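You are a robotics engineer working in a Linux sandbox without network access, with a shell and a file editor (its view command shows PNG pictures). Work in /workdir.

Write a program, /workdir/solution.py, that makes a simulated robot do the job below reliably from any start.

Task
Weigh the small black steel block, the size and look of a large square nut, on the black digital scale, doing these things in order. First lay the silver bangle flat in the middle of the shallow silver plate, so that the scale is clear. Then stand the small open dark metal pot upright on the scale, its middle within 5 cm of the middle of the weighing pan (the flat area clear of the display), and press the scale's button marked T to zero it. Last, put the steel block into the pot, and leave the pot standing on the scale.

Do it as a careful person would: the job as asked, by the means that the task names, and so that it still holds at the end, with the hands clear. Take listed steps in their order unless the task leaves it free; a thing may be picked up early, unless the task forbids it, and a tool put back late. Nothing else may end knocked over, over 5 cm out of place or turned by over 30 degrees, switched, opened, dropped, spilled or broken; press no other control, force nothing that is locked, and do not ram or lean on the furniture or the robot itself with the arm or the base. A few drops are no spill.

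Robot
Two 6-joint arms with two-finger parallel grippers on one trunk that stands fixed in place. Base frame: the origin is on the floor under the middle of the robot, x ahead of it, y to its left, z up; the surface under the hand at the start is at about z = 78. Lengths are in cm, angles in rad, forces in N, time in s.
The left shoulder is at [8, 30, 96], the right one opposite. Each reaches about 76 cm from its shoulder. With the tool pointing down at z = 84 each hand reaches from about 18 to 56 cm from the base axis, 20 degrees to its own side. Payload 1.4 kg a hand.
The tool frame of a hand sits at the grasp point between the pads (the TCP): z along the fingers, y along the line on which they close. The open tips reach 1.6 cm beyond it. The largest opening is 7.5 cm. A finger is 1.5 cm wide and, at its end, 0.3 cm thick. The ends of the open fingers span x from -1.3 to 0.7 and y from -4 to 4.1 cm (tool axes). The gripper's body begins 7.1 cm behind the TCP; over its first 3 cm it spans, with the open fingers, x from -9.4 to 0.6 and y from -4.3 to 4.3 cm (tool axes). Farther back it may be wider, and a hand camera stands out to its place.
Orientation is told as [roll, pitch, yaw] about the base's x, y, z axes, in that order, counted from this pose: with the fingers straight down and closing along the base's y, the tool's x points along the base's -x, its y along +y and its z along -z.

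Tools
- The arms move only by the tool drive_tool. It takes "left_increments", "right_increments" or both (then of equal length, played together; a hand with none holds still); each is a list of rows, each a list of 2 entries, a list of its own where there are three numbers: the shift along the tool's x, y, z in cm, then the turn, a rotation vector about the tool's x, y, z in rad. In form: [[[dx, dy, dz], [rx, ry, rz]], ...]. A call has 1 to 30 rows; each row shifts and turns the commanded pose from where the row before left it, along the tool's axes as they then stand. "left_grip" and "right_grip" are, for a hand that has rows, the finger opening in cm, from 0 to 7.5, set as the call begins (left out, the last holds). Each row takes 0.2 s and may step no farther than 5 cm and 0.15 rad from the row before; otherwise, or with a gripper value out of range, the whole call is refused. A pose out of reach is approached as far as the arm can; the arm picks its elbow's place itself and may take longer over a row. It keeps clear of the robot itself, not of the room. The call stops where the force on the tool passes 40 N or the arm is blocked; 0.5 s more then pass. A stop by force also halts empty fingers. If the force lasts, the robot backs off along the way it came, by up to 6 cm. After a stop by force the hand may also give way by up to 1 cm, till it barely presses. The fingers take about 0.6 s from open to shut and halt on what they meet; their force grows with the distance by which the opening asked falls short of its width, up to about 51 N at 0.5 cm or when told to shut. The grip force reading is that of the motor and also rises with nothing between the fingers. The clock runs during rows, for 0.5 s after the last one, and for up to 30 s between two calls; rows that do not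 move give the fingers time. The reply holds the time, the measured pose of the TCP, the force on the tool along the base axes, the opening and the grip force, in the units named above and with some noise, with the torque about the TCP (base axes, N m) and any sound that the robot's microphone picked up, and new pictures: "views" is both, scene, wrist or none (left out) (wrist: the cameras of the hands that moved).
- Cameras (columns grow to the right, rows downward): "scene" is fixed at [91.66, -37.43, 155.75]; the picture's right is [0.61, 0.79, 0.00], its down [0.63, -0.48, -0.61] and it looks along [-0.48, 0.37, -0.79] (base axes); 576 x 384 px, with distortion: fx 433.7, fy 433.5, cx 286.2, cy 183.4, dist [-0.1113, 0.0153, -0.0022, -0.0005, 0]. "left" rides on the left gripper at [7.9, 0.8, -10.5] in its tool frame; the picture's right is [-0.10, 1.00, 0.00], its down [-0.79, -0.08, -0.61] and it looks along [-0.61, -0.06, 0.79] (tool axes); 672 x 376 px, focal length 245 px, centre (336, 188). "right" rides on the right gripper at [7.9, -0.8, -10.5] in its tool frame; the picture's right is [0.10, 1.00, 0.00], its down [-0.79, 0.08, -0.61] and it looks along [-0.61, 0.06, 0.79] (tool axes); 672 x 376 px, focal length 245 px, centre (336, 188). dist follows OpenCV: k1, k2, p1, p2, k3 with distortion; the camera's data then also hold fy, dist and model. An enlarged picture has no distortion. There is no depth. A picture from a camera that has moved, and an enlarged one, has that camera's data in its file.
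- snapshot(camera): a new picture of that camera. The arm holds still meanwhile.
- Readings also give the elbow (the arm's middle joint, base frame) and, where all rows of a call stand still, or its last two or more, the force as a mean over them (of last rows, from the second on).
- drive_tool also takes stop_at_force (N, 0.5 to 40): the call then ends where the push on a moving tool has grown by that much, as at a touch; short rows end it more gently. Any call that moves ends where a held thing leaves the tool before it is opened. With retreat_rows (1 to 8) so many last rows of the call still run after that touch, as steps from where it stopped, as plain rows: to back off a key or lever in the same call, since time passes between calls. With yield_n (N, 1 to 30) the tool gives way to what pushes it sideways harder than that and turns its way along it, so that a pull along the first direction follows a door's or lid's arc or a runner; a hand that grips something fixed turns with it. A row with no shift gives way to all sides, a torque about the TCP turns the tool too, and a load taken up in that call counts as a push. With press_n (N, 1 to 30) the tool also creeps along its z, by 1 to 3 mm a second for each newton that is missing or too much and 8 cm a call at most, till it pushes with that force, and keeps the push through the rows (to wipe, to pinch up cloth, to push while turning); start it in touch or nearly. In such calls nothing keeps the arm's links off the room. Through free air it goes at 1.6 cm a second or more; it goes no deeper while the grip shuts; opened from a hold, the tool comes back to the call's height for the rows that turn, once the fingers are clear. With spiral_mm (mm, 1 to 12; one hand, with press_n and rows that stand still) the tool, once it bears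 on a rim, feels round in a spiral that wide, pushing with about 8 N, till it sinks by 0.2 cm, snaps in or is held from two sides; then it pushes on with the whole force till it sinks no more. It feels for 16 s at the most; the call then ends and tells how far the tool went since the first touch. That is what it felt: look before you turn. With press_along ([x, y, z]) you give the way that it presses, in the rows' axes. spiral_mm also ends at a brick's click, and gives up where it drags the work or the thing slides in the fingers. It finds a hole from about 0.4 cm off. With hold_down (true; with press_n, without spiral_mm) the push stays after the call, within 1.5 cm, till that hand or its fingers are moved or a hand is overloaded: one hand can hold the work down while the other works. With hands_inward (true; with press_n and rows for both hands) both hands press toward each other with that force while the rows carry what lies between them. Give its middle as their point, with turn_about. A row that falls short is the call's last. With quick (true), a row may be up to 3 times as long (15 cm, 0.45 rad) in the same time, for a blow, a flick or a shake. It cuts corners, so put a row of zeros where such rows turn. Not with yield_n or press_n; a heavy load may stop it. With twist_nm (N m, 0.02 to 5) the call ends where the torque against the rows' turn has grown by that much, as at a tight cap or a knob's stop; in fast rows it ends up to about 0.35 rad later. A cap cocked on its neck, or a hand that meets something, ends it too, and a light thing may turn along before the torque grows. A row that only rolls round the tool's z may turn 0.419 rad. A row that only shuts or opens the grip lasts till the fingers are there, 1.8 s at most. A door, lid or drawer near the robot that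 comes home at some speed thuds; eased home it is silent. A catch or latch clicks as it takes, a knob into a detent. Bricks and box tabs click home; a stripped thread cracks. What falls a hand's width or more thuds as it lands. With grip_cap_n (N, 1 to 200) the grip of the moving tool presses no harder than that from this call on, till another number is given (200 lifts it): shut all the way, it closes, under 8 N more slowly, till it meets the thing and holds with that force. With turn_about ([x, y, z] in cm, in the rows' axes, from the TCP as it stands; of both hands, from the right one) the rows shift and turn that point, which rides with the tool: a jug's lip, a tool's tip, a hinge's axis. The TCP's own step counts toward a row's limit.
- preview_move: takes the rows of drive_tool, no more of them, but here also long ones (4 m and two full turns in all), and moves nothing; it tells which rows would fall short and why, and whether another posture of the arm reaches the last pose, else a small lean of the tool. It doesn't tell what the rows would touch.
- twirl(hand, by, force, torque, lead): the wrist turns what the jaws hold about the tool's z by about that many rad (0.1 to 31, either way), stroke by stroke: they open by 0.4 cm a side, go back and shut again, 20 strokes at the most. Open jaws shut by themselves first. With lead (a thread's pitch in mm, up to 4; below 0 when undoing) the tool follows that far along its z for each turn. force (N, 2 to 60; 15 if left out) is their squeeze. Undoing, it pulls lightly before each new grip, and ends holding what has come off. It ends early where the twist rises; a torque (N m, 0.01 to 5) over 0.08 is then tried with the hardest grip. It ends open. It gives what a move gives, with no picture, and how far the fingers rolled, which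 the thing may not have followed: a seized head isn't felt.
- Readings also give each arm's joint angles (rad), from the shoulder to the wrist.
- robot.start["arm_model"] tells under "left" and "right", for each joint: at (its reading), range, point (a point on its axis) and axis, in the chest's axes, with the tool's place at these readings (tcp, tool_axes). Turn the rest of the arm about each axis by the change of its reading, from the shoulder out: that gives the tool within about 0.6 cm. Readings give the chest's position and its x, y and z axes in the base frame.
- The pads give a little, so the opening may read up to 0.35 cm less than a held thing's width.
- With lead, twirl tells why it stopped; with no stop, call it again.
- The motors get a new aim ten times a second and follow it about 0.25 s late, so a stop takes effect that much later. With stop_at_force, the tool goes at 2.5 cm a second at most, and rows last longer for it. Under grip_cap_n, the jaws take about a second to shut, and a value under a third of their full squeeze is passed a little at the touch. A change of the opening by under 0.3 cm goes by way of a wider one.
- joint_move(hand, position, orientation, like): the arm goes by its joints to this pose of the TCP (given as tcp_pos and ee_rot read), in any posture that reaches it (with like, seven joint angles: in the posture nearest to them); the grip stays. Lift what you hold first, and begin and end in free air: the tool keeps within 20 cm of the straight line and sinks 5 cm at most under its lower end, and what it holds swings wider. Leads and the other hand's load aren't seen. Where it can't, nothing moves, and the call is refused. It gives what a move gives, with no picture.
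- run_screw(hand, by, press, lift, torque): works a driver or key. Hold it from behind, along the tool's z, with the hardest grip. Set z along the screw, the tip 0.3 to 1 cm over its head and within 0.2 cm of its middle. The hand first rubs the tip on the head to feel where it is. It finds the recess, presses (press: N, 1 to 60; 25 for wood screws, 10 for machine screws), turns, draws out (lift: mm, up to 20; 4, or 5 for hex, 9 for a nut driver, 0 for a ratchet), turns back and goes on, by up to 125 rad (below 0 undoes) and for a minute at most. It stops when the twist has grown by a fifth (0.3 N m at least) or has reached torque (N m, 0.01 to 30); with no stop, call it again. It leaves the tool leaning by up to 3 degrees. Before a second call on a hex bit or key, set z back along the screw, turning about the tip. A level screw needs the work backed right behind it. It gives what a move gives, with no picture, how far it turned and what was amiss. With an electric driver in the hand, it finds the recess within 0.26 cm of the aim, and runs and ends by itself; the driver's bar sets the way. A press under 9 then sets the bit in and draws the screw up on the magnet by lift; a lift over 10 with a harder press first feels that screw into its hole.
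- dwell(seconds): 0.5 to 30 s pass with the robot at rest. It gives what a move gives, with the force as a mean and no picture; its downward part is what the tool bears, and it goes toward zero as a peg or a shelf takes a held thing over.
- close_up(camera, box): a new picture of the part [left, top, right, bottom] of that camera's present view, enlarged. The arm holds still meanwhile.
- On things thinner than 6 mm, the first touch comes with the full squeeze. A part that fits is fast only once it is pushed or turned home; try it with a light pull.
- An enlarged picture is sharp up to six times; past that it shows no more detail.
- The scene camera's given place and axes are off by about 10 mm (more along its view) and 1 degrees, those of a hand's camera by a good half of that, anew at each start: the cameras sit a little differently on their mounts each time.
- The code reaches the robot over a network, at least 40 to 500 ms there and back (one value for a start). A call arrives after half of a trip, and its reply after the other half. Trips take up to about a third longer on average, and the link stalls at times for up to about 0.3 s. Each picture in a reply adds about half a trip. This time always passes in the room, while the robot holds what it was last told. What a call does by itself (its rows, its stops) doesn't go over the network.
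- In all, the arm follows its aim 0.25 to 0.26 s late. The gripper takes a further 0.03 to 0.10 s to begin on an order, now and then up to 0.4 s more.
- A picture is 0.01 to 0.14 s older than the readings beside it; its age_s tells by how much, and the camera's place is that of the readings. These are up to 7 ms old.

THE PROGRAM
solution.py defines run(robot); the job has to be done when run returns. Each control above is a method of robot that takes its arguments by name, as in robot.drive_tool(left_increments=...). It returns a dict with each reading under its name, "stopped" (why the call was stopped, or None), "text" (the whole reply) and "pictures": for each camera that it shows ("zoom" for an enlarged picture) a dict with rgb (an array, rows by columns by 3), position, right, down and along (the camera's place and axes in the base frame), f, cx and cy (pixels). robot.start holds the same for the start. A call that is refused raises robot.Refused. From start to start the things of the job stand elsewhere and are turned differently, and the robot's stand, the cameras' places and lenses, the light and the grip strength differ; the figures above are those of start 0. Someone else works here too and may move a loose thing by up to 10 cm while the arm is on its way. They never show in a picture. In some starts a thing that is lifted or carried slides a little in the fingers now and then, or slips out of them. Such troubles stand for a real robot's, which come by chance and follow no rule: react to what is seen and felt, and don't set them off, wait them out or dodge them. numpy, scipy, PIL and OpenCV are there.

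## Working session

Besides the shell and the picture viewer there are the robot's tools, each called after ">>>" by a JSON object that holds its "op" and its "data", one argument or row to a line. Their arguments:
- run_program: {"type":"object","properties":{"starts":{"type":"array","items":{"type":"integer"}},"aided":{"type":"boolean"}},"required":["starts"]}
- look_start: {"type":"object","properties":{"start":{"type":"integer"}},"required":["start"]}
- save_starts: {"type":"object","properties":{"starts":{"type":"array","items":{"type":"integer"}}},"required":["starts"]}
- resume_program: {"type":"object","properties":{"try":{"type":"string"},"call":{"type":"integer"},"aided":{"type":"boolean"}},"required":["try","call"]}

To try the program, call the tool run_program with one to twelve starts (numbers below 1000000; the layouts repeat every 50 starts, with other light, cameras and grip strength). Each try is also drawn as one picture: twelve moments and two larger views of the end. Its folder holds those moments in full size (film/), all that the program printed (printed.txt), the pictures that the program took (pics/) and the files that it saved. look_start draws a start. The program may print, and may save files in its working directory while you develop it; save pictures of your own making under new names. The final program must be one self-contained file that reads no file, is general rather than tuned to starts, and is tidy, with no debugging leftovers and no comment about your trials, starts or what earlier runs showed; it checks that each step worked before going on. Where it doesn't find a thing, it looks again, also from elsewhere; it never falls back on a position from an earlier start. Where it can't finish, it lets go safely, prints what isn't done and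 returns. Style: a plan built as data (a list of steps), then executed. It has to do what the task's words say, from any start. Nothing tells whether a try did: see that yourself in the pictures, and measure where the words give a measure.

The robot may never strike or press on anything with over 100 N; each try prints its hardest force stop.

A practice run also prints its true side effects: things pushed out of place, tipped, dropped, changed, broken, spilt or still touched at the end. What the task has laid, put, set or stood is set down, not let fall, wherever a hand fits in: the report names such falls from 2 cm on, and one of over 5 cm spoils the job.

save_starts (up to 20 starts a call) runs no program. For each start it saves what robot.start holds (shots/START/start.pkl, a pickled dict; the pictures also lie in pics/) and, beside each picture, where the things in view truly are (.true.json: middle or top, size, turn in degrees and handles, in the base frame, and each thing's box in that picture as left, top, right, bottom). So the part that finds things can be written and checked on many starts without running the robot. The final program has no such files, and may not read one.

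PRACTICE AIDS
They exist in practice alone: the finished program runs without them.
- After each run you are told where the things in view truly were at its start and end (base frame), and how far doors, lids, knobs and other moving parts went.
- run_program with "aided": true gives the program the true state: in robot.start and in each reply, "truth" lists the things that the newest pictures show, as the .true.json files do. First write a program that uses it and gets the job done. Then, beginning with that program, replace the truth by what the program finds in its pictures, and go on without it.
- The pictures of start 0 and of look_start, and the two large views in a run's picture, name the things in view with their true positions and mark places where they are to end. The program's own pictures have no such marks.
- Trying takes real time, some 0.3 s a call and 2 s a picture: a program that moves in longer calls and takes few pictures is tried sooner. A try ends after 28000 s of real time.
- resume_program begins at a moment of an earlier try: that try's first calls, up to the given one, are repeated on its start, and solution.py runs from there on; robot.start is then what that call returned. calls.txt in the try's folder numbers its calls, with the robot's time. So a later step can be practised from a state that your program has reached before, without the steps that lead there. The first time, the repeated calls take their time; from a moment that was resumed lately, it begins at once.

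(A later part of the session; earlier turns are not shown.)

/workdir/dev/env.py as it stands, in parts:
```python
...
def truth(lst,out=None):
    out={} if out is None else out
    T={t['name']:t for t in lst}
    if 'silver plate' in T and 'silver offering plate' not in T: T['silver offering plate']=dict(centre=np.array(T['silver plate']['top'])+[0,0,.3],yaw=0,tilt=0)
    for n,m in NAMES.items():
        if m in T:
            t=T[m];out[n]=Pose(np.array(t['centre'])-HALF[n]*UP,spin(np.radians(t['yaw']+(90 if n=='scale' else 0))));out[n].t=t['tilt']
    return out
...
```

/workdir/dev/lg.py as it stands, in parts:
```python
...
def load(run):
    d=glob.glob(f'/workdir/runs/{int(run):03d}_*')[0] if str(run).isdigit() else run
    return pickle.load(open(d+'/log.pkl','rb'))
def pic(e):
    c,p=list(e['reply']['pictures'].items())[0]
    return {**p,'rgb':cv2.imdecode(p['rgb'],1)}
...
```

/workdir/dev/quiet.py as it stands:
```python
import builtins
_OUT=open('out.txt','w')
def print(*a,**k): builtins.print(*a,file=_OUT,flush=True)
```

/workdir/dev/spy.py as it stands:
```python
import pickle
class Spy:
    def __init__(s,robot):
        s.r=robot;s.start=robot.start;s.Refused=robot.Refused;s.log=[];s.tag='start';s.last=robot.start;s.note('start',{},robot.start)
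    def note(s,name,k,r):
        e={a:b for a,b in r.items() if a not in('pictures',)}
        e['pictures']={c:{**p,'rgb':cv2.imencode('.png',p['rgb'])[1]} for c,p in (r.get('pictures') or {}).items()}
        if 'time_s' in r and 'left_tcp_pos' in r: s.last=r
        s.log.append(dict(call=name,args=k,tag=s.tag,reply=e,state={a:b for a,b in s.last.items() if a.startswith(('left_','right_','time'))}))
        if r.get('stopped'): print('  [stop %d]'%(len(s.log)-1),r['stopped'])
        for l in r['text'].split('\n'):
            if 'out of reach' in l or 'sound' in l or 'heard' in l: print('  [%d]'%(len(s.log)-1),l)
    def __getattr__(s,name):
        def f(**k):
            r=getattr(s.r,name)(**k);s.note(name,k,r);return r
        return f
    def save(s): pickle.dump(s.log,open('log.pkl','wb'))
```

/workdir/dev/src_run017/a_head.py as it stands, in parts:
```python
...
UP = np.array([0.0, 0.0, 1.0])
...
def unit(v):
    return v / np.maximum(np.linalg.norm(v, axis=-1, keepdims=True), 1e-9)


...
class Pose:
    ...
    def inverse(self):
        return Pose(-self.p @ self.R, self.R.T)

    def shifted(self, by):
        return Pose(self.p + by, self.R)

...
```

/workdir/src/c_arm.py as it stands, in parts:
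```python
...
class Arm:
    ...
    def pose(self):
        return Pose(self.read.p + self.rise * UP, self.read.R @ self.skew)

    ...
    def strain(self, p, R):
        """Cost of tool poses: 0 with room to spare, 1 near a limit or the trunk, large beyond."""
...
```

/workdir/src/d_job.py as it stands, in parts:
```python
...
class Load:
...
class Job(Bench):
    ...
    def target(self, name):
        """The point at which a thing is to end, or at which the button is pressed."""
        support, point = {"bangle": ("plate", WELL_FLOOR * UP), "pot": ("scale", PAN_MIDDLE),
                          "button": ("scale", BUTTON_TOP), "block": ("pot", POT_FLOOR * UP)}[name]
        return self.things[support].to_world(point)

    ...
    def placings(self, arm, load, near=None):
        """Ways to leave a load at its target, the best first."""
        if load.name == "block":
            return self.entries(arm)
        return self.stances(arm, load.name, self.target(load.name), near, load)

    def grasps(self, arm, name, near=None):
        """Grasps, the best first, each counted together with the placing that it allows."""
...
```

```bash
cd /workdir && sed -n '/def stances/,/def entries/p' src/d_job.py; cat > dev/reach.py <<'P'
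from env import *
import os
lay={}
for d in sorted(glob.glob('runs/0[12]*')):
    n=int(d.split('start')[1])%50
    if n in lay or not os.path.exists(d+'/log.pkl'): continue
    L=load(d);T={}
    for e in L[:120]:
        if not isinstance(e,dict): break
        for k,v in truth(e['reply'].get('truth') or []).items(): T.setdefault(k,v)
    if len(T)==5: lay[n]=(T,L[0]['reply'])
class R: pass
def margin(job,arm,name,T,which):
    # how much farther out the pick place / the target may lie before the best option has a pose beyond reach
    for extra in np.arange(0,6.1,.5):
        job.things={k:Pose(v.p.copy(),v.R) for k,v in T.items()}
        key=name if which=='pick' else {'bangle':'plate','pot':'scale','block':'pot'}[name]
        out=unit((job.things[key].p-arm.base)*[1,1,0]);job.things[key]=job.things[key].shifted(extra*out)
        g=job.grasps(arm,name)[0];pl=job.placings(arm,Load(name,g.pose.inverse@job.things[name],g.tilt,None))[0]
        worst=max(arm.strain(P.p+h*UP,P.R) for P in(g.pose,pl.pose) for h in(0,6))
        if worst>5.5: return extra
    return 9
for n,(T,start) in sorted(lay.items()):
    r=R();r.start={**start,'pictures':{'scene':pic(dict(reply=dict(pictures={'scene':start['pictures']['scene']})))}};job=Job(r);row=[]
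    T=dict(T)
    for name in('bangle','pot','block'):
        job.things=T;arm=min(job.arms,key=lambda a:job.grasps(a,name)[0].cost);tgt=job.target(name)
        m=[margin(job,arm,name,T,w) for w in('pick','place')]
        if min(m)<5: row.append(f'{name} {arm.side} {m}')
        T={**T,name:Pose(tgt)}
    if row: print(n,row)
print(sorted(lay))
P
python3 dev/reach.py | sed 's/np.float64//g'
```

```text
    def stances(self, arm, name, point, near=None, load=None):
        """Ways to meet a thing at a point, or to leave a load there, the best first."""
        hold = HOLDS[name]
        sides = (-1.0, 1.0) if hold.offcentre and not load else (1.0,)
        if name == "block" and not load:
            side, tilt, quarter, askew = grid(sides, TILTS, np.arange(4), [-0.2, 0.0, 0.2])
            heading = self.things[name].yaw + quarter * np.pi / 2 + askew
            swing = (heading - arm.bearing(point) + np.pi) % (2 * np.pi) - np.pi
            cost = 0.3 * swing ** 2 + 0.4 * (quarter % 2) + 5.0 * np.abs(askew)
        else:
            side, tilt, swing = grid(sides, [load.tilt] if load else TILTS, HEADINGS)
            cost = 0.3 * swing ** 2
        R = hand_turn(arm.bearing(point) + swing, tilt)
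        if load:
            p = point - R @ load.seat.p
        else:
            lean = self.things.get(name, Pose(point)).lean
            p, R = point + hand_offset(hold, R, side) @ lean.T, lean @ R
        forward, sideways = np.arctan2(-R[:, 2, 0], -R[:, 2, 2]), R[:, 2, 1]
        cost += (((forward - hold.tilt) / 0.5) ** 2 + (sideways / 0.16) ** 2 + arm.crossing(point)
                 + arm.strain(p, R) + arm.strain(p + (hold.hover + 2.0) * UP, R)
                 + 3.0 * (arm.clearance(p, R, SIGHT_LINE) < 0.5)
                 + crowding(self.others(name), p, R, hold.opening))
        if near:
            cost += 0.5 * np.abs(R - near.R).max((1, 2)) + 0.1 * apart(p, near.p)
        return [Stance(cost[k], Pose(p[k], R[k]), tilt[k]) for k in np.argsort(cost)]

    def entries(self, arm):
0 ['block left [9, (2.5)]']
1 ['block left [9, (2.5)]']
3 ['bangle left [(3.0), (3.0)]']
11 ['pot right [(4.0), 9]', 'block left [9, (1.5)]']
16 ['block right [(6.0), (3.0)]']
25 ['pot right [9, (3.5)]', 'block left [9, (4.0)]']
27 ['pot right [9, (2.0)]', 'block left [9, (1.0)]']
28 ['block left [9, (4.5)]']
[0, 1, 2, 3, 4, 5, 6, 7, 8, 9, 10, 11, 12, 13, 14, 15, 16, 17, 18, 19, 20, 21, 22, 23, 24, 25, 27, 28, 30, 31]
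```

```bash
cd /workdir && ls && wc -l src/*.py && cat dev/build.sh
```

```text
dev
pics
runs
shots
solution.py
src
start0
  125 src/a_head.py
  473 src/b_see.py
  197 src/c_arm.py
  639 src/d_job.py
 1434 total
#!/bin/bash
# build.sh dev|final
cd /workdir
python3 - "$1" <<'P'
import sys,glob
parts=[open(f).read().strip('\n') for f in sorted(glob.glob('src/*.py'))]
s='\n\n\n'.join(parts)+'\n'
if sys.argv[1]!='final':
    s+='\n'+''.join(open('dev/'+f).read() for f in ['quiet.py','spy.py']+([sys.argv[1]+'.py'] if sys.argv[1]!='dev' else [])+['trace.py'])
open('solution.py','w').write(s)
compile(s,'solution.py','exec')
P
```

```bash
cd /workdir && cat src/a_head.py src/b_see.py
```

```text
"""Weigh the steel block: bangle into the plate, pot onto the scale, tare, block into the pot.

The fixed camera finds things roughly and judges the result of each step. The camera on the
working hand then measures them against its own fingertips. Heights are found by touch.
Lengths are in cm, angles in rad.
"""
from collections import Counter
from copy import copy
from dataclasses import dataclass, field, replace
from functools import partial
from itertools import islice, product
from typing import Callable

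import cv2
import numpy as np
from scipy.spatial.transform import Rotation

# The things. Each has its own frame, with the origin under its middle.
TABLE_Z = 78.0
BENCH_MIDDLE, BENCH_RADIUS = np.array([30.0, 0.0, TABLE_Z]), 58.0    # where things are looked for
BENCH_NEAREST, BENCH_FARTHEST = 12.0, 80.0
SCALE_HALF, SCALE_CORNER, SCALE_HEIGHT = np.array([11.0, 8.5]), 2.0, 1.8
PAN_MIDDLE = np.array([1.8, 0.0, SCALE_HEIGHT])
DISPLAY_MIDDLE, DISPLAY_HALF = np.array([-8.6, 0.0, SCALE_HEIGHT]), np.array([1.22, 3.03])
BUTTON_TOP = np.array([-8.6, -5.5, SCALE_HEIGHT + 0.3])
BANGLE_RADIUS, BANGLE_WIRE = 2.95, 0.4
PLATE_RADIUS, PLATE_HEIGHT, WELL_TOP_RADIUS, WELL_RADIUS, WELL_FLOOR = 7.94, 1.5, 5.65, 4.74, 0.5
POT_RADIUS, POT_HEIGHT, POT_WALL, POT_FLOOR = 3.25, 5.45, 0.18, 0.4
BLOCK_HALF, BLOCK_ROUNDING = np.array([1.04, 0.94, 0.82]), 0.4

# The robot.
FINGERS_DOWN = np.diag([-1.0, 1.0, -1.0])
WIDE_OPEN, FINGER_TIP = 7.5, 1.6
UPPER_ARM, FOREARM, WRIST_LINK, SHOULDER_OFFSET, FOREARM_CRANK = 26.4, 25.23, 7.41, 2.0, 0.24
JOINT_PLAY = 0.019           # how far the hand may trail its command in free air, per cm of reach
WRIST_IN_TOOL = np.array([-4.41, 0.0, -16.62])
CAMERA_IN_TOOL, CAMERA_BULK = np.array([8.5, 0.0, -11.3]), 2.6
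# The hand's outermost points (tool frame), and the trunk's shelf and shoulder that they must clear.
HAND_CORNERS = np.array([[8.8, 0.0, -12.2], [0.0, 4.9, -3.0], [0.0, -4.9, -3.0], [-5.7, 4.9, -3.0],
                         [-5.7, -4.9, -3.0], [0.0, 4.0, 1.6], [0.0, -4.0, 1.6]])
SHELF_EDGE, SHOULDER_RADIUS = np.array([11.6, -9.5]), 7.3      # ahead of and above the arm's base
SIGHT_LINE = np.linspace([7.9, 0.0, -10.5], [2.5, 0.0, 2.0], 7)  # from the camera past the fingertips
# Cuts across a finger: tool z, least and greatest tool x, thickness.
FINGER_CUTS = np.array([[1.6, -0.65, 0.6, 0.25], [-0.8, -2.9, 0.65, 0.75],
                        [-4.1, -6.5, 0.7, 2.2], [-5.6, -9.4, 0.75, 2.3]])
SEEN_FINGER_CUTS = FINGER_CUTS - [0.3, 0.0, 0.0, 0.0]    # their outline ends short of the touch
FINGER_MIDLINE = np.array([0.37, 0.0, 0.93])  # halfway between a finger's two slanting edges
UP = np.array([0.0, 0.0, 1.0])

# The pictures.
DETAIL = 11.0                                # pixels per cm in enlarged pictures
NEARBY = 4.0                                 # how far from its last place a thing is first sought
ZERO_TEXT = 1.78                             # "0 g" reaches less far from the display's middle
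DARK_LEVEL = 15.0                            # grey level under which contrast counts for less


class Setback(Exception):
    """An attempt went wrong in a way that a new attempt may put right."""


class Lost(Setback):
    """A thing was looked for everywhere and not found."""


def spin(angle):
    """Rotation about the vertical."""
    return Rotation.from_rotvec(np.multiply.outer(angle, UP)).as_matrix()


def turn(rotvec):
    return Rotation.from_rotvec(rotvec).as_matrix()


def rotvec(matrix):
    return Rotation.from_matrix(matrix).as_rotvec()


def unit(v):
    return v / np.maximum(np.linalg.norm(v, axis=-1, keepdims=True), 1e-9)


def apart(a, b):
    """Horizontal distance."""
    return np.linalg.norm(np.asarray(a)[..., :2] - np.asarray(b)[..., :2], axis=-1)


@dataclass
class Pose:
    p: np.ndarray
    R: np.ndarray = field(default_factory=lambda: np.eye(3))

    def to_world(self, points):
        return points @ self.R.T + self.p

    def to_local(self, points):
        return (points - self.p) @ self.R

    def __matmul__(self, other):
        return Pose(self.to_world(other.p), self.R @ other.R)

    @property
    def inverse(self):
        return Pose(-self.p @ self.R, self.R.T)

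    def shifted(self, by):
        return Pose(self.p + by, self.R)

    def toward(self, other, part):
        return Pose(self.p + part * (other.p - self.p),
                    self.R @ turn(part * rotvec(self.R.T @ other.R)))

    @property
    def yaw(self):
        return np.arctan2(self.R[1, 0], self.R[0, 0])

    @property
    def tilt(self):
        return np.arccos(np.clip(self.R[2, 2], -1.0, 1.0))

    @property
    def lean(self):
        """The least rotation that takes the vertical to its own z."""
        return turn(self.tilt * unit(np.cross(UP, self.R[:, 2])))


# ---------------------------------------------------------------------------------------------
# Seeing: outlines of known shapes are searched for in a picture, then fitted to its edges
# ---------------------------------------------------------------------------------------------

class View:
    """A picture with its camera. Pixels marked as hidden are left out of all measuring."""

    def __init__(self, picture, eye=None):
        axes = np.column_stack([picture[k] for k in ("right", "down", "along")])
        self.eye = eye or Pose(np.array(picture["position"], float), axes)
        self.focal = np.array([picture["f"], picture.get("fy", picture["f"])])
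        self.centre = np.array([picture["cx"], picture["cy"]]) - 0.5
        self.dist = picture.get("dist")
        self.grey = cv2.GaussianBlur(np.asarray(picture["rgb"], np.float32).mean(2), (0, 0), 0.7)
        self.hidden = np.zeros(self.grey.shape, np.uint8)

    def project(self, points):
        local = self.eye.to_local(points)
        xy = local[..., :2] / np.maximum(local[..., 2:], 0.5)
        if self.dist is not None:
            k1, k2, p1, p2, k3 = self.dist
            r2 = np.minimum((xy ** 2).sum(-1, keepdims=True), 2.0)
            xy = (xy * (1 + r2 * (k1 + r2 * (k2 + r2 * k3)) + 2 * (xy @ [p2, p1])[..., None])
                  + r2 * [p2, p1])
        return xy * self.focal + self.centre

    def pixels_per_cm(self, point):
        return self.focal[0] / max(self.eye.to_local(point)[2], 5.0)

    @staticmethod
    def sample(image, pixels, outside=0.0):
        maps = pixels.reshape(-1, pixels.shape[-2], 2).astype(np.float32)
        values = cv2.remap(image, maps, None, cv2.INTER_LINEAR, borderValue=outside)
        return values.reshape(pixels.shape[:-1] + image.shape[2:])

    def shows(self, pixels):
        return self.sample(self.hidden, pixels, 255) == 0

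    def without(self, *bodies, outside=False):
        """The same view with convex bodies (points in space) hidden, or all that is outside them."""
        cover = np.full_like(self.hidden, 255 * outside)
        for points in bodies:
            hull = cv2.convexHull(np.clip(self.project(points), -2000, 2000).astype(np.int32))
            cv2.fillConvexPoly(cover, hull, 0 if outside else 255)
            cv2.polylines(cover, [hull], True, 255, 4)
        view = copy(self)
        view.hidden = self.hidden | cover
        return view

    def edge_field(self, blur, contrast):
        """Per pixel the direction of the brightness step, and the same with the angle doubled."""
        light = np.log(self.grey + DARK_LEVEL)
        step = np.gradient(light, axis=1) + 1j * np.gradient(light, axis=0)
        size = np.abs(step) + 1e-6
        crest = size / cv2.dilate(size, np.ones((3, 3), np.uint8))
        weight = size ** 2 / (size ** 2 + (0.7 * contrast) ** 2) * crest ** 4 * (self.hidden == 0)
        single, double = weight * step / size, weight * (step / size) ** 2
        layers = np.dstack([single.real, single.imag, double.real, double.imag])
        return cv2.GaussianBlur(layers.astype(np.float32), (0, 0), blur) * blur


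@dataclass
class Edges:
    """Points on a thing's visible edges, in its own frame."""
    points: np.ndarray
    along: np.ndarray        # direction of the edge
    outward: np.ndarray      # tells which side of it is the outside
    sign: np.ndarray         # 1: brighter outside, -1: darker outside, 0: either
    weight: np.ndarray

    @staticmethod
    def of(points, along, outward, sign, weight=1.0):
        ones = np.ones(len(points))
        return Edges(points, along * ones[:, None], outward * ones[:, None], sign * ones, weight * ones)

    def __add__(self, other):
        return Edges(*(np.concatenate(pair) for pair in zip(vars(self).values(), vars(other).values())))

    def __getitem__(self, chosen):
        return Edges(*(values[chosen] for values in vars(self).values()))

    def in_picture(self, view, pose):
        """The points' pixels and the edges' outward normals there."""
        pixels, ahead, outside = (view.project(pose.to_world(self.points + 0.02 * way))
                                  for way in (0.0, self.along, self.outward))
        normals = unit((ahead - pixels)[:, ::-1] * [1, -1])
        return pixels, normals * np.where(((outside - pixels) * normals).sum(1) < 0, -1, 1)[:, None]


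def grid(*axes):
    return [values.ravel() for values in np.meshgrid(*axes, indexing="ij")]


def spokes(count):
    angles = (np.arange(count) + 0.5) * 2 * np.pi / count
    return np.column_stack([np.cos(angles), np.sin(angles), np.zeros(count)])


def circle_edges(radius, height, sign, weight=1.0, count=40):
    out = spokes(count)
    return Edges.of(radius * out + height * UP, np.cross(UP, out), out, sign, weight)


def polygon_edges(corners, sign, count):
    """Edges round a convex polygon in space, at even distances."""
    sides = np.roll(corners, -1, axis=0) - corners
    ends = np.cumsum(np.linalg.norm(sides, axis=1))
    spots = (np.arange(count) + 0.5) * ends[-1] / count
    side = np.searchsorted(ends, spots)
    along = unit(sides[side])
    points = corners[side] + sides[side] - (ends[side] - spots)[:, None] * along
    return Edges.of(points, along, unit(points - corners.mean(0)), sign)


def silhouette(body, eye, sign, count):
    """The outline of a convex body, given by points, as seen from the eye."""
    ahead = unit(body.mean(0) - eye)
    across = np.linalg.svd(ahead[None])[2][1:]
    rays = body - eye
    flat = rays @ across.T / np.maximum(rays @ ahead, 0.5)[:, None]
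    hull = cv2.convexHull((1000 * flat).astype(np.float32), returnPoints=False)[:, 0]
    return polygon_edges(body[hull], sign, count)


def rounded_rectangle(half, radius, height=0.0):
    out = spokes(32)
    return np.sign(out) * [*(half - radius), 0.0] + radius * out + height * UP


SCALE_TOP = rounded_rectangle(SCALE_HALF, SCALE_CORNER, SCALE_HEIGHT - 0.05)
DISPLAY = DISPLAY_MIDDLE + np.sign(spokes(4)) * [*DISPLAY_HALF, 0.0]
SCALE_FRONT = np.vstack([DISPLAY, BUTTON_TOP + spokes(8)])


def scale_edges(eye, dark_ground):
    rim = polygon_edges(SCALE_TOP, 1, 110)
    out = np.cross(rim.along, UP)
    facing = ((eye - rim.points) * out).sum(1) > 0
    rim.points[facing, 2] = 0.3
    rim.weight[facing] = 0.15
    return rim + polygon_edges(DISPLAY, -1, 40)


BANGLE_BODY = np.vstack([(BANGLE_RADIUS + BANGLE_WIRE) * spokes(12) + height * UP
                         for height in (0.0, 2 * BANGLE_WIRE)])


def wire_edges(eye, height, half, sign, weight=1.0):
    """Both edges of a band that runs round the bangle, given by its half width and half height."""
    wire = circle_edges(BANGLE_RADIUS, height, sign, weight, 36)
    sight = unit(eye - wire.points)
    across = unit(np.cross(wire.along, sight))
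    half = np.array(half)[[0, 0, 1]]
    inner, outer = (replace(wire, points=wire.points + side * half * unit(half * across),
                            outward=side * across) for side in (-1, 1))
    return outer + inner[np.abs((wire.along * sight).sum(1)) < 0.8]


def bangle_edges(eye, dark_ground):
    """The wire's upper side is bright on dark ground. On light ground it is dark with a gleam."""
    if dark_ground:
        return wire_edges(eye, 0.59, (0.29, 0.12), -1)
    return wire_edges(eye, 0.78, (0.13, 0.12), -1) + wire_edges(eye, 0.44, (0.4, 0.45), 1, 0.6)


def plate_edges(eye, dark_ground):
    floor = circle_edges(WELL_RADIUS, 0.8, 0, 0.5, 36)
    in_sight = (unit(eye - floor.points) * (UP - floor.outward)).sum(1) > 0.1
    return (circle_edges(PLATE_RADIUS, PLATE_HEIGHT, 0, count=60) + floor[in_sight]
            + circle_edges(WELL_TOP_RADIUS, 1.17, 0, 0.3, 30))


POT_BODY = np.vstack([POT_RADIUS * spokes(48) + height * UP for height in (0.1, POT_HEIGHT)])


def pot_edges(eye, dark_ground):
    wall = silhouette(POT_BODY, eye, 0 if dark_ground else 1, 70)
    mouth = circle_edges(POT_RADIUS - POT_WALL, POT_HEIGHT, 1)
    if dark_ground:
        wall.weight[:] = 0.3
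        return (mouth + circle_edges(POT_RADIUS + 0.05, POT_HEIGHT, -1, 0.6, 37)
                + wall[np.abs(wall.points[:, 2] - POT_HEIGHT / 2) < 2.5])
    wall.weight[wall.points[:, 2] < 0.2] = 0.2
    mouth.weight[:] = 0.5
    return wall + mouth[mouth.outward @ unit(eye * [1, 1, 0]) > 0.2]


BLOCK_SECTION = rounded_rectangle(BLOCK_HALF[1:], BLOCK_ROUNDING)[:, :2] + [0.0, BLOCK_HALF[2]]
BLOCK_BODY = np.vstack([np.insert(BLOCK_SECTION, 0, end * BLOCK_HALF[0], axis=1) for end in (-1, 1)])


def block_edges(eye, dark_ground, axes=(0, 1, 2)):
    """The block's outline, less its foot, which mirrors the ground. On dark ground its top is bright.

    The axes tell which of its own directions lie along x, y and z.
    """
    half = BLOCK_HALF[list(axes)]
    body = (BLOCK_BODY - BLOCK_HALF[2] * UP)[:, axes] + half[2] * UP
    outline = silhouette(np.maximum(body, [-np.inf, -np.inf, 0.2]), eye, 0 if dark_ground else 1, 40)
    outline.weight[outline.points[:, 2] < 0.25] = 0.5
    on_end = axes[2] == 0
    if not dark_ground and not on_end:
        return outline
    outline.weight *= 0.4 if dark_ground else 1.0
    top = rounded_rectangle(half[:2] + 0.02, BLOCK_ROUNDING if on_end else 0.1, 2 * half[2] - 0.14)
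    sides = outline[outline.points[:, 2] < top[0, 2] - 0.3]
    return polygon_edges(top, -1 if dark_ground else 0, 32) + sides


def finger_corners(opening, side, cuts):
    return np.array([[x, side * (opening / 2 + y), z] for z, back, front, thick in cuts
                     for x in (back, front) for y in (0.0, thick)])


def finger_edges(eye, dark_ground):
    """The outlines of the ends of the open fingers, in the tool frame."""
    outlines = [silhouette(finger_corners(WIDE_OPEN, side, SEEN_FINGER_CUTS[:2]), eye, 1, 90)
                for side in (-1, 1)]
    both = outlines[0] + outlines[1]
    return both[both.points[:, 2] > SEEN_FINGER_CUTS[1, 0] + 0.2]


def attitudes(yaws, leans=(0.0,)):
    """Rotations that lean a thing forward and then turn it, from angles in degrees."""
    return Rotation.from_euler("yz", np.column_stack(grid(leans, yaws)), degrees=True).as_matrix()


@dataclass
class Shape:
    edges: Callable          # (eye in the thing's frame, on dark ground) -> Edges
    size: float              # half its width
    grid: float              # step of the search
    contrast: float          # relative change of brightness per pixel that makes a clear edge
    enough: float            # part of the edges in view that must be found
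    slant: float             # how far its look may correct the slant of the hand
    supports: tuple = ()     # what it may rest on, other than the bench
    turns: np.ndarray = field(default_factory=lambda: attitudes([0.0]))     # to be searched
    trust: float = 0.0       # how much less is enough at the place where it was last seen
    sole: np.ndarray = None  # the points on which it may rest, if it does not stand level


SHAPES = {
    "scale": Shape(scale_edges, 14.0, 1.0, 0.08, 0.6, 0.05, (),
                   attitudes(np.arange(-90, 90, 7.5)), 0.12),
    "plate": Shape(plate_edges, 8.0, 0.5, 0.025, 0.7, 0.03, trust=0.2),
    "pot": Shape(pot_edges, 5.0, 0.3, 0.04, 0.52, 0.03, ("scale",)),
    "bangle": Shape(bangle_edges, 3.5, 0.25, 0.05, 0.48, 0.005, ("scale", "plate"), trust=0.08),
    "block": Shape(block_edges, 1.5, 0.2, 0.08, 0.68, 0.002, ("plate", "scale"),
                   attitudes(np.arange(0, 180, 30)), 0.16),
}
# How things may also lie after a mishap: leaning on an edge, or on another side.
ALL_ROUND = np.arange(0, 360, 22.5)
UPSET_SHAPES = {
    "pot": [replace(SHAPES["pot"], turns=attitudes(ALL_ROUND, (16, 22, 28, 34, 40)),
                    sole=np.vstack([r * spokes(16) for r in np.linspace(0.8, POT_RADIUS, 5)]))],
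    "bangle": [replace(SHAPES["bangle"], turns=attitudes(ALL_ROUND, (8, 14, 20, 27)),
                       sole=BANGLE_RADIUS * spokes(24))],
    "block": [replace(SHAPES["block"], edges=partial(block_edges, axes=axes))
              for axes in ((0, 2, 1), (2, 1, 0))],
}
FINGERS = Shape(finger_edges, 4.0, 0.2, 0.1, 0.8, 0.005)


@dataclass
class Match:
    pose: Pose               # the thing, on the ground as assumed
    lift: float              # how much higher it appears
    slant: np.ndarray        # how it appears turned about the pivot
    apparent: Pose           # the thing with both of these applied
    found: float             # part of the visible edges that were found
    visible: float           # part of the edges that are in view

    @property
    def merit(self):
        return self.found * min(self.visible / 0.4, 1.0) * (0.9 + 0.1 * self.visible)


def nearest_edges(view, pixels, normals, sign, reach, contrast):
    """For each point: how far along its normal the best fitting edge lies, and how clear it is."""
    offsets = np.arange(-np.ceil(reach) - 1, np.ceil(reach) + 1.1, 0.5)
    lines = pixels[:, None] + offsets[:, None] * normals[:, None]
    sideways = normals[:, None, ::-1] * [1, -1]
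    grey = np.mean([view.sample(view.grey, lines + k * sideways) for k in (-1, 0, 1)], axis=0)
    slope = (grey[:, 2:] - grey[:, :-2])
    slope = np.where(sign[:, None] == 0, np.abs(slope), sign[:, None] * slope)
    shown = view.shows(lines)
    strength = (slope / (grey[:, 1:-1] + DARK_LEVEL) * (shown[:, 2:] & shown[:, :-2]))[:, 1:-1]
    before, here, after = slope[:, :-2], slope[:, 1:-1], slope[:, 2:]
    crest = (here >= before) & (here > after) & (strength > 0)
    bend = np.minimum(before - 2 * here + after, -1e-6)
    offsets = offsets[2:-2] + crest * 0.25 * (before - after) / bend
    clearness = crest * strength ** 2 / (strength ** 2 + (0.5 * contrast) ** 2)
    merit = clearness * np.abs(strength) ** 0.25 * np.exp(-(offsets / reach) ** 2)
    best = np.arange(len(pixels)), merit.argmax(1)
    return offsets[best], clearness[best]


@dataclass
class Doubt:
    """How far off the camera may be: in height, and in slant about a pivot."""
    height: float = 0.001
    slant: float = 0.001
    pivot: np.ndarray = None

    @property
    def lifts(self):
        return np.arange(-2, 3) * self.height if self.height > 0.3 else np.zeros(1)


def fit(view, shape, guess, lift, dark_ground, doubt):
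    """Fit a shape to the picture's edges. One that is not level tells nothing about the camera."""
    level = shape.sole is None
    doubt = doubt if level else Doubt(doubt.height + 0.1, 0.05)
    spin_doubt = 3.0 if level and len(shape.turns) > 1 else 0.005
    prior = 1 / np.array([100.0, 100.0, doubt.height, doubt.slant, doubt.slant, spin_doubt])
    pivot = guess.p if doubt.pivot is None else doubt.pivot
    scale = view.pixels_per_cm(guess.p)

    def placed(x):
        tipped = turn([x[3], x[4], 0.0])
        return Pose(tipped @ (guess.p + x[:3] - pivot) + pivot, tipped @ spin(x[5]) @ guess.R)

    x = np.array([0.0, 0.0, lift, 0.0, 0.0, 0.0])
    finest = max(2.0, 0.1 * scale)
    for reach in np.geomspace(max(2.0 * shape.grid * scale, finest), finest, 6):
        edges = shape.edges(placed(x).to_local(view.eye.p), dark_ground)
        pixels, normals = edges.in_picture(view, placed(x))
        offsets, clearness = nearest_edges(view, pixels, normals, edges.sign, reach, shape.contrast)
        slopes = np.column_stack([
            ((view.project(placed(x + 1e-3 * axis).to_world(edges.points)) - pixels) * normals).sum(1)
            for axis in np.eye(6)]) / 1e-3
        change = np.zeros(6)
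        for width in reach * np.array([1.0, 0.6, 0.4, 0.3]):
            miss = offsets - slopes @ change
            weight = clearness * edges.weight / (1 + (miss / width) ** 2) ** 2 / (0.7 * reach) ** 2
            change = np.linalg.solve(slopes.T @ (slopes * weight[:, None]) + np.diag(prior ** 2),
                                     slopes.T @ (weight * offsets) - prior ** 2 * x)
        x = x + change
    visible = view.shows(pixels) * edges.weight
    hit = clearness * np.exp(-(np.abs(miss) / (0.75 * finest)) ** 3)
    error = x * [0, 0, 1, 1, 1, 0] * level
    return Match(placed(x - error), error[2], np.array([*error[3:5], 0.0]), placed(x),
                 (hit * visible).sum() / max(visible.sum(), 1e-6), visible.sum() / edges.weight.sum())


def scan(view, shape, spots, turns, dark_ground, count):
    """Of the spots, each with the number of its turn, those at which the outline matches best."""
    scores = np.zeros(len(spots))
    tiles = np.floor(spots[:, :2] / (0.25 * np.linalg.norm(spots.mean(0) - view.eye.p)))
    groups = tiles @ [1e6, 1e3] + turns
    blur = max(1.0, 0.7 * shape.grid * view.pixels_per_cm(spots.mean(0)))
    steps = view.edge_field(blur, shape.contrast)
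    for members in (np.flatnonzero(groups == group) for group in np.unique(groups)):
        middle = Pose(spots[members].mean(0), shape.turns[turns[members[0]]])
        edges = shape.edges(middle.to_local(view.eye.p), dark_ground)
        edges = edges[::max(len(edges.points) // 36, 1)]
        nx, ny = edges.in_picture(view, middle)[1].T
        signed, either = 0.6 * edges.sign, 1 - 0.6 * np.abs(edges.sign)
        pattern = np.column_stack([signed * nx, signed * ny,
                                   either * (nx * nx - ny * ny), either * 2 * nx * ny])
        pixels = view.project(spots[members, None] + edges.points @ middle.R.T)
        votes = np.einsum("sek,ek->se", view.sample(steps, pixels), pattern) * edges.weight
        sides = np.eye(4)[np.round(np.arctan2(ny, nx) / (np.pi / 2)).astype(int)]
        scores[members] = np.sqrt(np.maximum(votes @ sides / edges.weight.sum(), 0.0)).sum(1)
    guesses = []
    while len(guesses) < count and scores.max() > 0:
        best = scores.argmax()
        guesses.append(Pose(spots[best], shape.turns[turns[best]]))
        scores[np.linalg.norm(spots - spots[best], axis=1) < max(0.3 * shape.size, 0.8)] = 0.0
    return guesses


def spots_around(point, radius, step, lifts=(0.0,)):
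    offsets = np.column_stack(grid(*[np.arange(-radius, radius + step / 2, step)] * 2, lifts))
    return point + offsets[apart(offsets, [0, 0]) <= radius]


def surface_height(things, points, margin=0.0):
    """Height of the bench or of the things on it under points, the things grown by a margin."""
    height = np.full(points.shape[:-1], TABLE_Z)
    for name, pose in things.items():
        if name == "scale":
            inside = (np.abs(pose.to_local(points)[..., :2]) < SCALE_HALF + margin).all(-1)
            top = SCALE_HEIGHT
        else:
            radius, top = {"plate": (PLATE_RADIUS, PLATE_HEIGHT), "pot": (POT_RADIUS, POT_HEIGHT),
                           "bangle": (BANGLE_RADIUS + BANGLE_WIRE, 2 * BANGLE_WIRE),
                           "block": (1.4, 2 * BLOCK_HALF[2])}[name]
            distance = apart(points, pose.p)
            inside = distance < radius + margin
            if name == "plate":
                top = np.interp(distance + margin, [WELL_RADIUS, WELL_TOP_RADIUS], [WELL_FLOOR, top])
        height = np.where(inside, np.maximum(height, pose.p[2] + top), height)
    return height


def on_scale(feet):
    return feet[..., 2] > TABLE_Z + SCALE_HEIGHT - 0.1


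def restings(shape, supports, spots):
    """The places over the spots at which a shape would rest, and the numbers of their turns."""
    if shape.sole is None:
        heights = np.tile(surface_height(supports, spots), (len(shape.turns), 1))
        turns, chosen = np.nonzero(heights)
    else:
        soles = shape.sole @ np.swapaxes(shape.turns, 1, 2)
        heights = np.array([(surface_height(supports, spots[:, None] + sole) - sole[:, 2]).max(1)
                            for sole in soles])
        level = surface_height(supports, spots[:, None] + shape.sole).max(1)
        turns, chosen = np.nonzero(heights < np.minimum(heights.min(0) + 0.2, level + 0.1))
    return np.column_stack([spots[chosen, :2], heights[turns, chosen]]), turns


def search(view, name, things, around, radius, doubt=Doubt(), count=3, upset=False):
    """Matches for a thing within a radius, the best first. The other things are taken as known.

    The scale's patterned top is easily mistaken for the block or the plate. These are sought on it
    only if they are thought to be there, and then nowhere else.
    """
    shape = SHAPES[name]
    if name == "scale" and name in things:
        shape = replace(shape, turns=things[name].R @ attitudes(np.arange(-15, 16, 7.5)))
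    supports = {other: things[other] for other in shape.supports if other in things}
    spots = spots_around(around, radius, max(shape.grid, 1.3 / view.pixels_per_cm(around)))
    spots[:, 2] = surface_height(supports, spots)
    pixels = view.project(spots)
    spots = spots[((pixels > -40) & (pixels < np.add(view.grey.shape[::-1], 40))).all(1)
                  & (spots[:, 0] > BENCH_NEAREST) & (spots[:, 0] < BENCH_FARTHEST)]
    if name != "pot" and "pot" in things:
        view = view.without(things["pot"].to_world(POT_BODY))
    grounds = (False, True)
    if name in ("block", "plate") and "scale" in things:
        grounds = (name in things and bool(on_scale(things[name].p)),)
        view = view.without(things["scale"].to_world(SCALE_TOP), outside=grounds[0])
        view = view.without(things["scale"].to_world(SCALE_FRONT))
    matches = []
    for form, dark in product([shape, *UPSET_SHAPES.get(name, [])] if upset else [shape], grounds):
        places, turns = restings(form, supports, spots[on_scale(spots) == dark])
        matches += [fit(view, form, guess.shifted(-lift * UP), lift, dark, doubt)
                    for lift in doubt.lifts if len(places)
                    for guess in scan(view, form, places + lift * UP, turns, dark, count)]
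    return sorted((match for match in matches if apart(match.pose.p, around) < radius + 2.0),
                  key=lambda match: -match.merit)


def best_match(view, name, things, around, radius, doubt=Doubt(), upset=False):
    """The best match close by. Unless it is a clear one, a clearly better one farther off wins."""
    shape = SHAPES[name]
    best, to_beat = None, shape.enough
    for reach in sorted({min(NEARBY, radius), radius}):
        for match in search(view, name, things, around, reach, doubt, upset=upset)[:1]:
            expected = not best and name in things and apart(match.pose.p, things[name].p) < 1.5
            if match.merit + expected * shape.trust > to_beat:
                best, to_beat = match, max(match.merit, shape.enough) + 0.12
        if to_beat > 0.92:
            break
    return best


def shows_zero(view, scale):
    """Whether the display's centred text is as short as "0 g". None where it cannot be read."""
    x, y = np.meshgrid(*(np.arange(0.25 - half, half - 0.2, 0.08) for half in DISPLAY_HALF),
                       indexing="ij")
    pixels = view.project(scale.to_world(DISPLAY_MIDDLE + np.dstack([x, y, 0 * x])))
    grey = view.sample(view.grey, pixels)
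    ink = (1 - grey / (cv2.morphologyEx(grey, cv2.MORPH_CLOSE, np.ones((13, 13))) + 1)).max(0)
    if not view.shows(pixels).all() or ink.max() < 0.15:
        return None
    text = y[0, ink > 0.4 * ink.max()]
    if abs(text[0] + text[-1]) > 0.8:
        return None
    return bool(text[-1] - text[0] < 2 * ZERO_TEXT)
```

```bash
cd /workdir && cat src/c_arm.py
```

```text
# ---------------------------------------------------------------------------------------------
# Moving
# ---------------------------------------------------------------------------------------------

def hand_turn(heading, tilt):
    """Tool axes: the fingers tilted forward about their closing line, then turned to a heading."""
    return Rotation.from_euler("yz", np.stack([-tilt, heading], -1)).as_matrix() @ FINGERS_DOWN


GRIPPER_BODY = np.column_stack(grid([-9.4, 1.5], [-6.5, 6.5], [-5.6, -9.0]))


def hand_points(opening):
    """Points on the fingers and under the camera, in the tool frame."""
    depths = [1.6, 0.8, 0.0, -0.8, -2.0, -3.0, -4.1, -5.6]
    back, front, thick = (np.interp(depths, FINGER_CUTS[::-1, 0], FINGER_CUTS[::-1, k])
                          for k in (1, 2, 3))
    fingers = [[x, side * (opening / 2 + t), z] for z, b, f, t in zip(depths, back, front, thick)
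               for x in (b, (b + f) / 2, f) for side in (-1, 1)]
    camera = CAMERA_IN_TOOL + CAMERA_BULK * unit(np.array(
        [[0, 0, 1], [1, 0, 1], [1, 0, 0], [0.5, 1, 0.5], [0.5, -1, 0.5]], float))
    return np.vstack([fingers, camera])


def eased(poses, step):
    """Poses along a path, at most a step apart, closer at both ends so that the arm won't swing."""
    legs = [max(np.linalg.norm(b.p - a.p), 25 * np.linalg.norm(rotvec(a.R.T @ b.R)), 1e-6)
            for a, b in zip(poses, poses[1:])]
    ends = np.cumsum([0.0] + legs)
    done = 0.0
    while done < ends[-1]:
        done = min(done + min(step, 0.3 + 0.8 * done, 0.1 + 0.3 * (ends[-1] - done)), ends[-1])
        leg = np.searchsorted(ends, done) - 1
        yield poses[leg].toward(poses[leg + 1], (done - ends[leg]) / legs[leg])


class Arm:
    """One arm. Its pose is the reading, corrected by what its camera has seen of the level bench."""

    def __init__(self, robot, side):
        self.robot, self.side = robot, side
        self.sign = 1.0 if side == "left" else -1.0
        model = robot.start["arm_model"][side]
        self.limits = np.array(model["range"])
        self.base = np.array(robot.start["chest position"]) + [*model["point"][0][:2], 0.0]
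        self.skew = np.eye(3)        # true tool axes in the tool axes as read
        self.rise = 0.0              # true height less the height as read
        self.camera = None           # the camera in the tool frame, once measured
        self.levelled = False
        self.load = None             # the thing in the fingers
        self.heard = []
        self.take(robot.start)
        self.aim = self.read         # the commanded pose, as the robot counts it
        self.opening = WIDE_OPEN

    def take(self, reply):
        angles = reply[self.side + "_ee_rot"]
        self.read = Pose(np.array(reply[self.side + "_tcp_pos"], float),
                         Rotation.from_euler("xyz", angles).as_matrix() @ FINGERS_DOWN)
        self.width = reply[self.side + "_grip_width"]
        self.heard.append(reply.get("heard", ""))

    @property
    def pose(self):
        return Pose(self.read.p + self.rise * UP, self.read.R @ self.skew)

    def as_read(self, pose):
        return Pose(pose.p - self.rise * UP, pose.R @ self.skew.T)

    def bearing(self, point):
        return np.arctan2(point[1] - self.base[1], point[0] - self.base[0])

    def crossing(self, point):
        """Cost of reaching across in front of the trunk."""
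        return (max(-self.sign * self.bearing(point) - 0.5, 0.0) / 0.45) ** 2

    def clearance(self, p, R, points):
        """How far points of the tool frame stay from the trunk's shelf and the arm's shoulder."""
        placed = (p - self.base)[..., None, :] + points @ np.swapaxes(R, -1, -2)
        return np.minimum((placed[..., ::2] - SHELF_EDGE).max(-1),
                          apart(placed, [0, 0]) - SHOULDER_RADIUS).min(-1)

    def strain(self, p, R):
        """Cost of tool poses: 0 with room to spare, 1 near a limit or the trunk, large beyond."""
        R = R @ self.skew.T
        wrist = p + R @ WRIST_IN_TOOL - self.base
        outward = unit(wrist * [1, 1, 0])
        pitch = np.arctan2((R[..., 2] * outward).sum(-1), R[..., 2, 2]) % (2 * np.pi)
        out = (wrist * outward).sum(-1) - SHOULDER_OFFSET - WRIST_LINK * np.sin(pitch)
        up = wrist[..., 2] - WRIST_LINK * np.cos(pitch)
        span = np.hypot(out, up)
        bend = np.arccos(np.clip((span ** 2 - UPPER_ARM ** 2 - FOREARM ** 2)
                                 / (2 * UPPER_ARM * FOREARM), -1, 1))
        shoulder = np.arctan2(out, up) - np.arctan2(FOREARM * np.sin(bend),
                                                    UPPER_ARM + FOREARM * np.cos(bend))
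        elbow = bend + FOREARM_CRANK
        unrolled = np.cos(pitch)[..., None] * outward - np.sin(pitch)[..., None] * UP
        roll = np.arctan2((R[..., 1] * unrolled).sum(-1), (R[..., 0] * unrolled).sum(-1))
        room = [(UPPER_ARM + FOREARM - span) / 10.0, self.clearance(p, R, HAND_CORNERS) / 10.0]
        for joint, angle in ((1, shoulder), (3, elbow), (4, pitch - shoulder - elbow), (6, roll)):
            room.append(np.minimum(angle - self.limits[joint, 0], self.limits[joint, 1] - angle))
        room = np.min(room, axis=0)
        return np.clip(1 - room / 0.25, 0, None) ** 2 * 1.5 + 100 * np.clip(0.04 - room, 0, None)

    def rows(self, aims):
        return [[a.to_local(b.p).tolist(), rotvec(a.R.T @ b.R).tolist()]
                for a, b in zip([self.aim, *aims], aims)]

    def can_reach(self, *poses):
        rows = self.rows([self.as_read(pose) for pose in poses])
        reply = self.robot.preview_move(**{self.side + "_increments": rows})
        return "would fall short" not in reply["text"]

    def call(self, aims, **options):
        """One call through poses as read. Returns the reply, and why it ended early if it did."""
        reply = self.robot.drive_tool(**{self.side + "_increments": self.rows(aims)}, **options)
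        self.take(reply)
        trouble = reply["stopped"] or ("out of reach" if "out of reach" in reply["text"] else None)
        self.aim = self.read if trouble else aims[-1]
        return reply, trouble

    def drive(self, aims, step):
        path = list(eased([self.aim, *aims], step))
        for first in range(0, len(path), 30):
            _, trouble = self.call(path[first:first + 30])
            if trouble:
                raise Setback(f"{self.side} arm: {trouble}")

    def grip(self, opening):
        self.opening = float(np.clip(opening, 0.0, WIDE_OPEN))
        self.call([self.aim] * 4, **{self.side + "_grip": self.opening})

    def picture(self):
        reply, _ = self.call([self.aim], views="wrist")
        return reply["pictures"][self.side]

    def nudge(self, shift):
        self.drive([self.aim.shifted(shift)], 0.2)

    def follow(self, poses, step):
        """Move through poses, aiming as much higher as the arm hangs under its command now."""
        sag = max(self.aim.p[2] - self.read.p[2], 0.0)
        self.drive([self.as_read(pose).shifted(sag * UP) for pose in poses], step)

    def steer(self, goal, within=0.25):
        """Move to a nearby pose in free air, adding what the soft joints lag by to their command."""
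        wanted = self.as_read(goal)
        for _ in range(8):
            aim = Pose(self.aim.p + wanted.p - self.read.p, wanted.R @ self.read.R.T @ self.aim.R)
            self.drive([aim], 1.5)
            left = np.linalg.norm(wanted.p - self.read.p)
            if left < within or np.linalg.norm(self.aim.p - self.read.p) > 4.5:
                break
        if left > 1.2:
            raise Setback(f"the {self.side} arm stays short of its goal")

    def feel(self, goal, beyond, way=-UP):
        """Creep along a line to the goal and a little beyond. True if the hand met something."""
        play, push = JOINT_PLAY * max(apart(goal.p, self.base), 25.0), 0.0
        while (goal.p - self.pose.p) @ way > 0.15 - beyond:
            before, miss = self.read.p, goal.p - self.pose.p
            self.nudge(0.3 * way + (0.4 if push <= 0 else 0.0) * (miss - (miss @ way) * way))
            push = (self.aim.p - self.read.p) @ way - play
            if push > (0.4 if (self.read.p - before) @ way < 0.15 else 0.9):
                self.nudge(-push * way)
                return True
        return False

    def back_off(self, way, distance):
        """Draw back from a touch until the hand has really moved that far."""
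        start = self.read.p
        for _ in range(12):
            if (self.read.p - start) @ way < distance - 0.1:
                self.nudge(0.25 * way)


def crowding(things, p, R, opening):
    """Cost of tool poses by how far the hand would reach into things."""
    points = p[..., None, :] + hand_points(opening) @ np.swapaxes(R, -1, -2)
    return sum(weight * np.clip(surface_height(things, points, margin) - points[..., 2] - 0.15,
                                0, None).max(-1) for margin, weight in ((0.2, 4.0), (0.8, 0.7)))


def route(things, start, goal, points, clearance):
    """Poses from start to goal on which the points (tool frame) stay clear above all things."""
    count = int(np.ceil(max(apart(start.p, goal.p) / 2.0,
                            np.linalg.norm(rotvec(start.R.T @ goal.R)) / 0.11, 1)))
    poses = [start.toward(goal, k / count) for k in range(count + 1)]
    lifts = []
    for pose in poses:
        placed = pose.to_world(points)
        lifts.append(max((surface_height(things, placed, 2.0) + clearance - placed[:, 2]).max(), 0))
    index = np.arange(count + 1)
    lifts = (np.array(lifts) - 1.5 * np.clip(np.abs(index[:, None] - index) - 1, 0, None)).max(1)
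    return [pose.shifted(lift * UP) for pose, lift in zip(poses, lifts)] + [goal]
```

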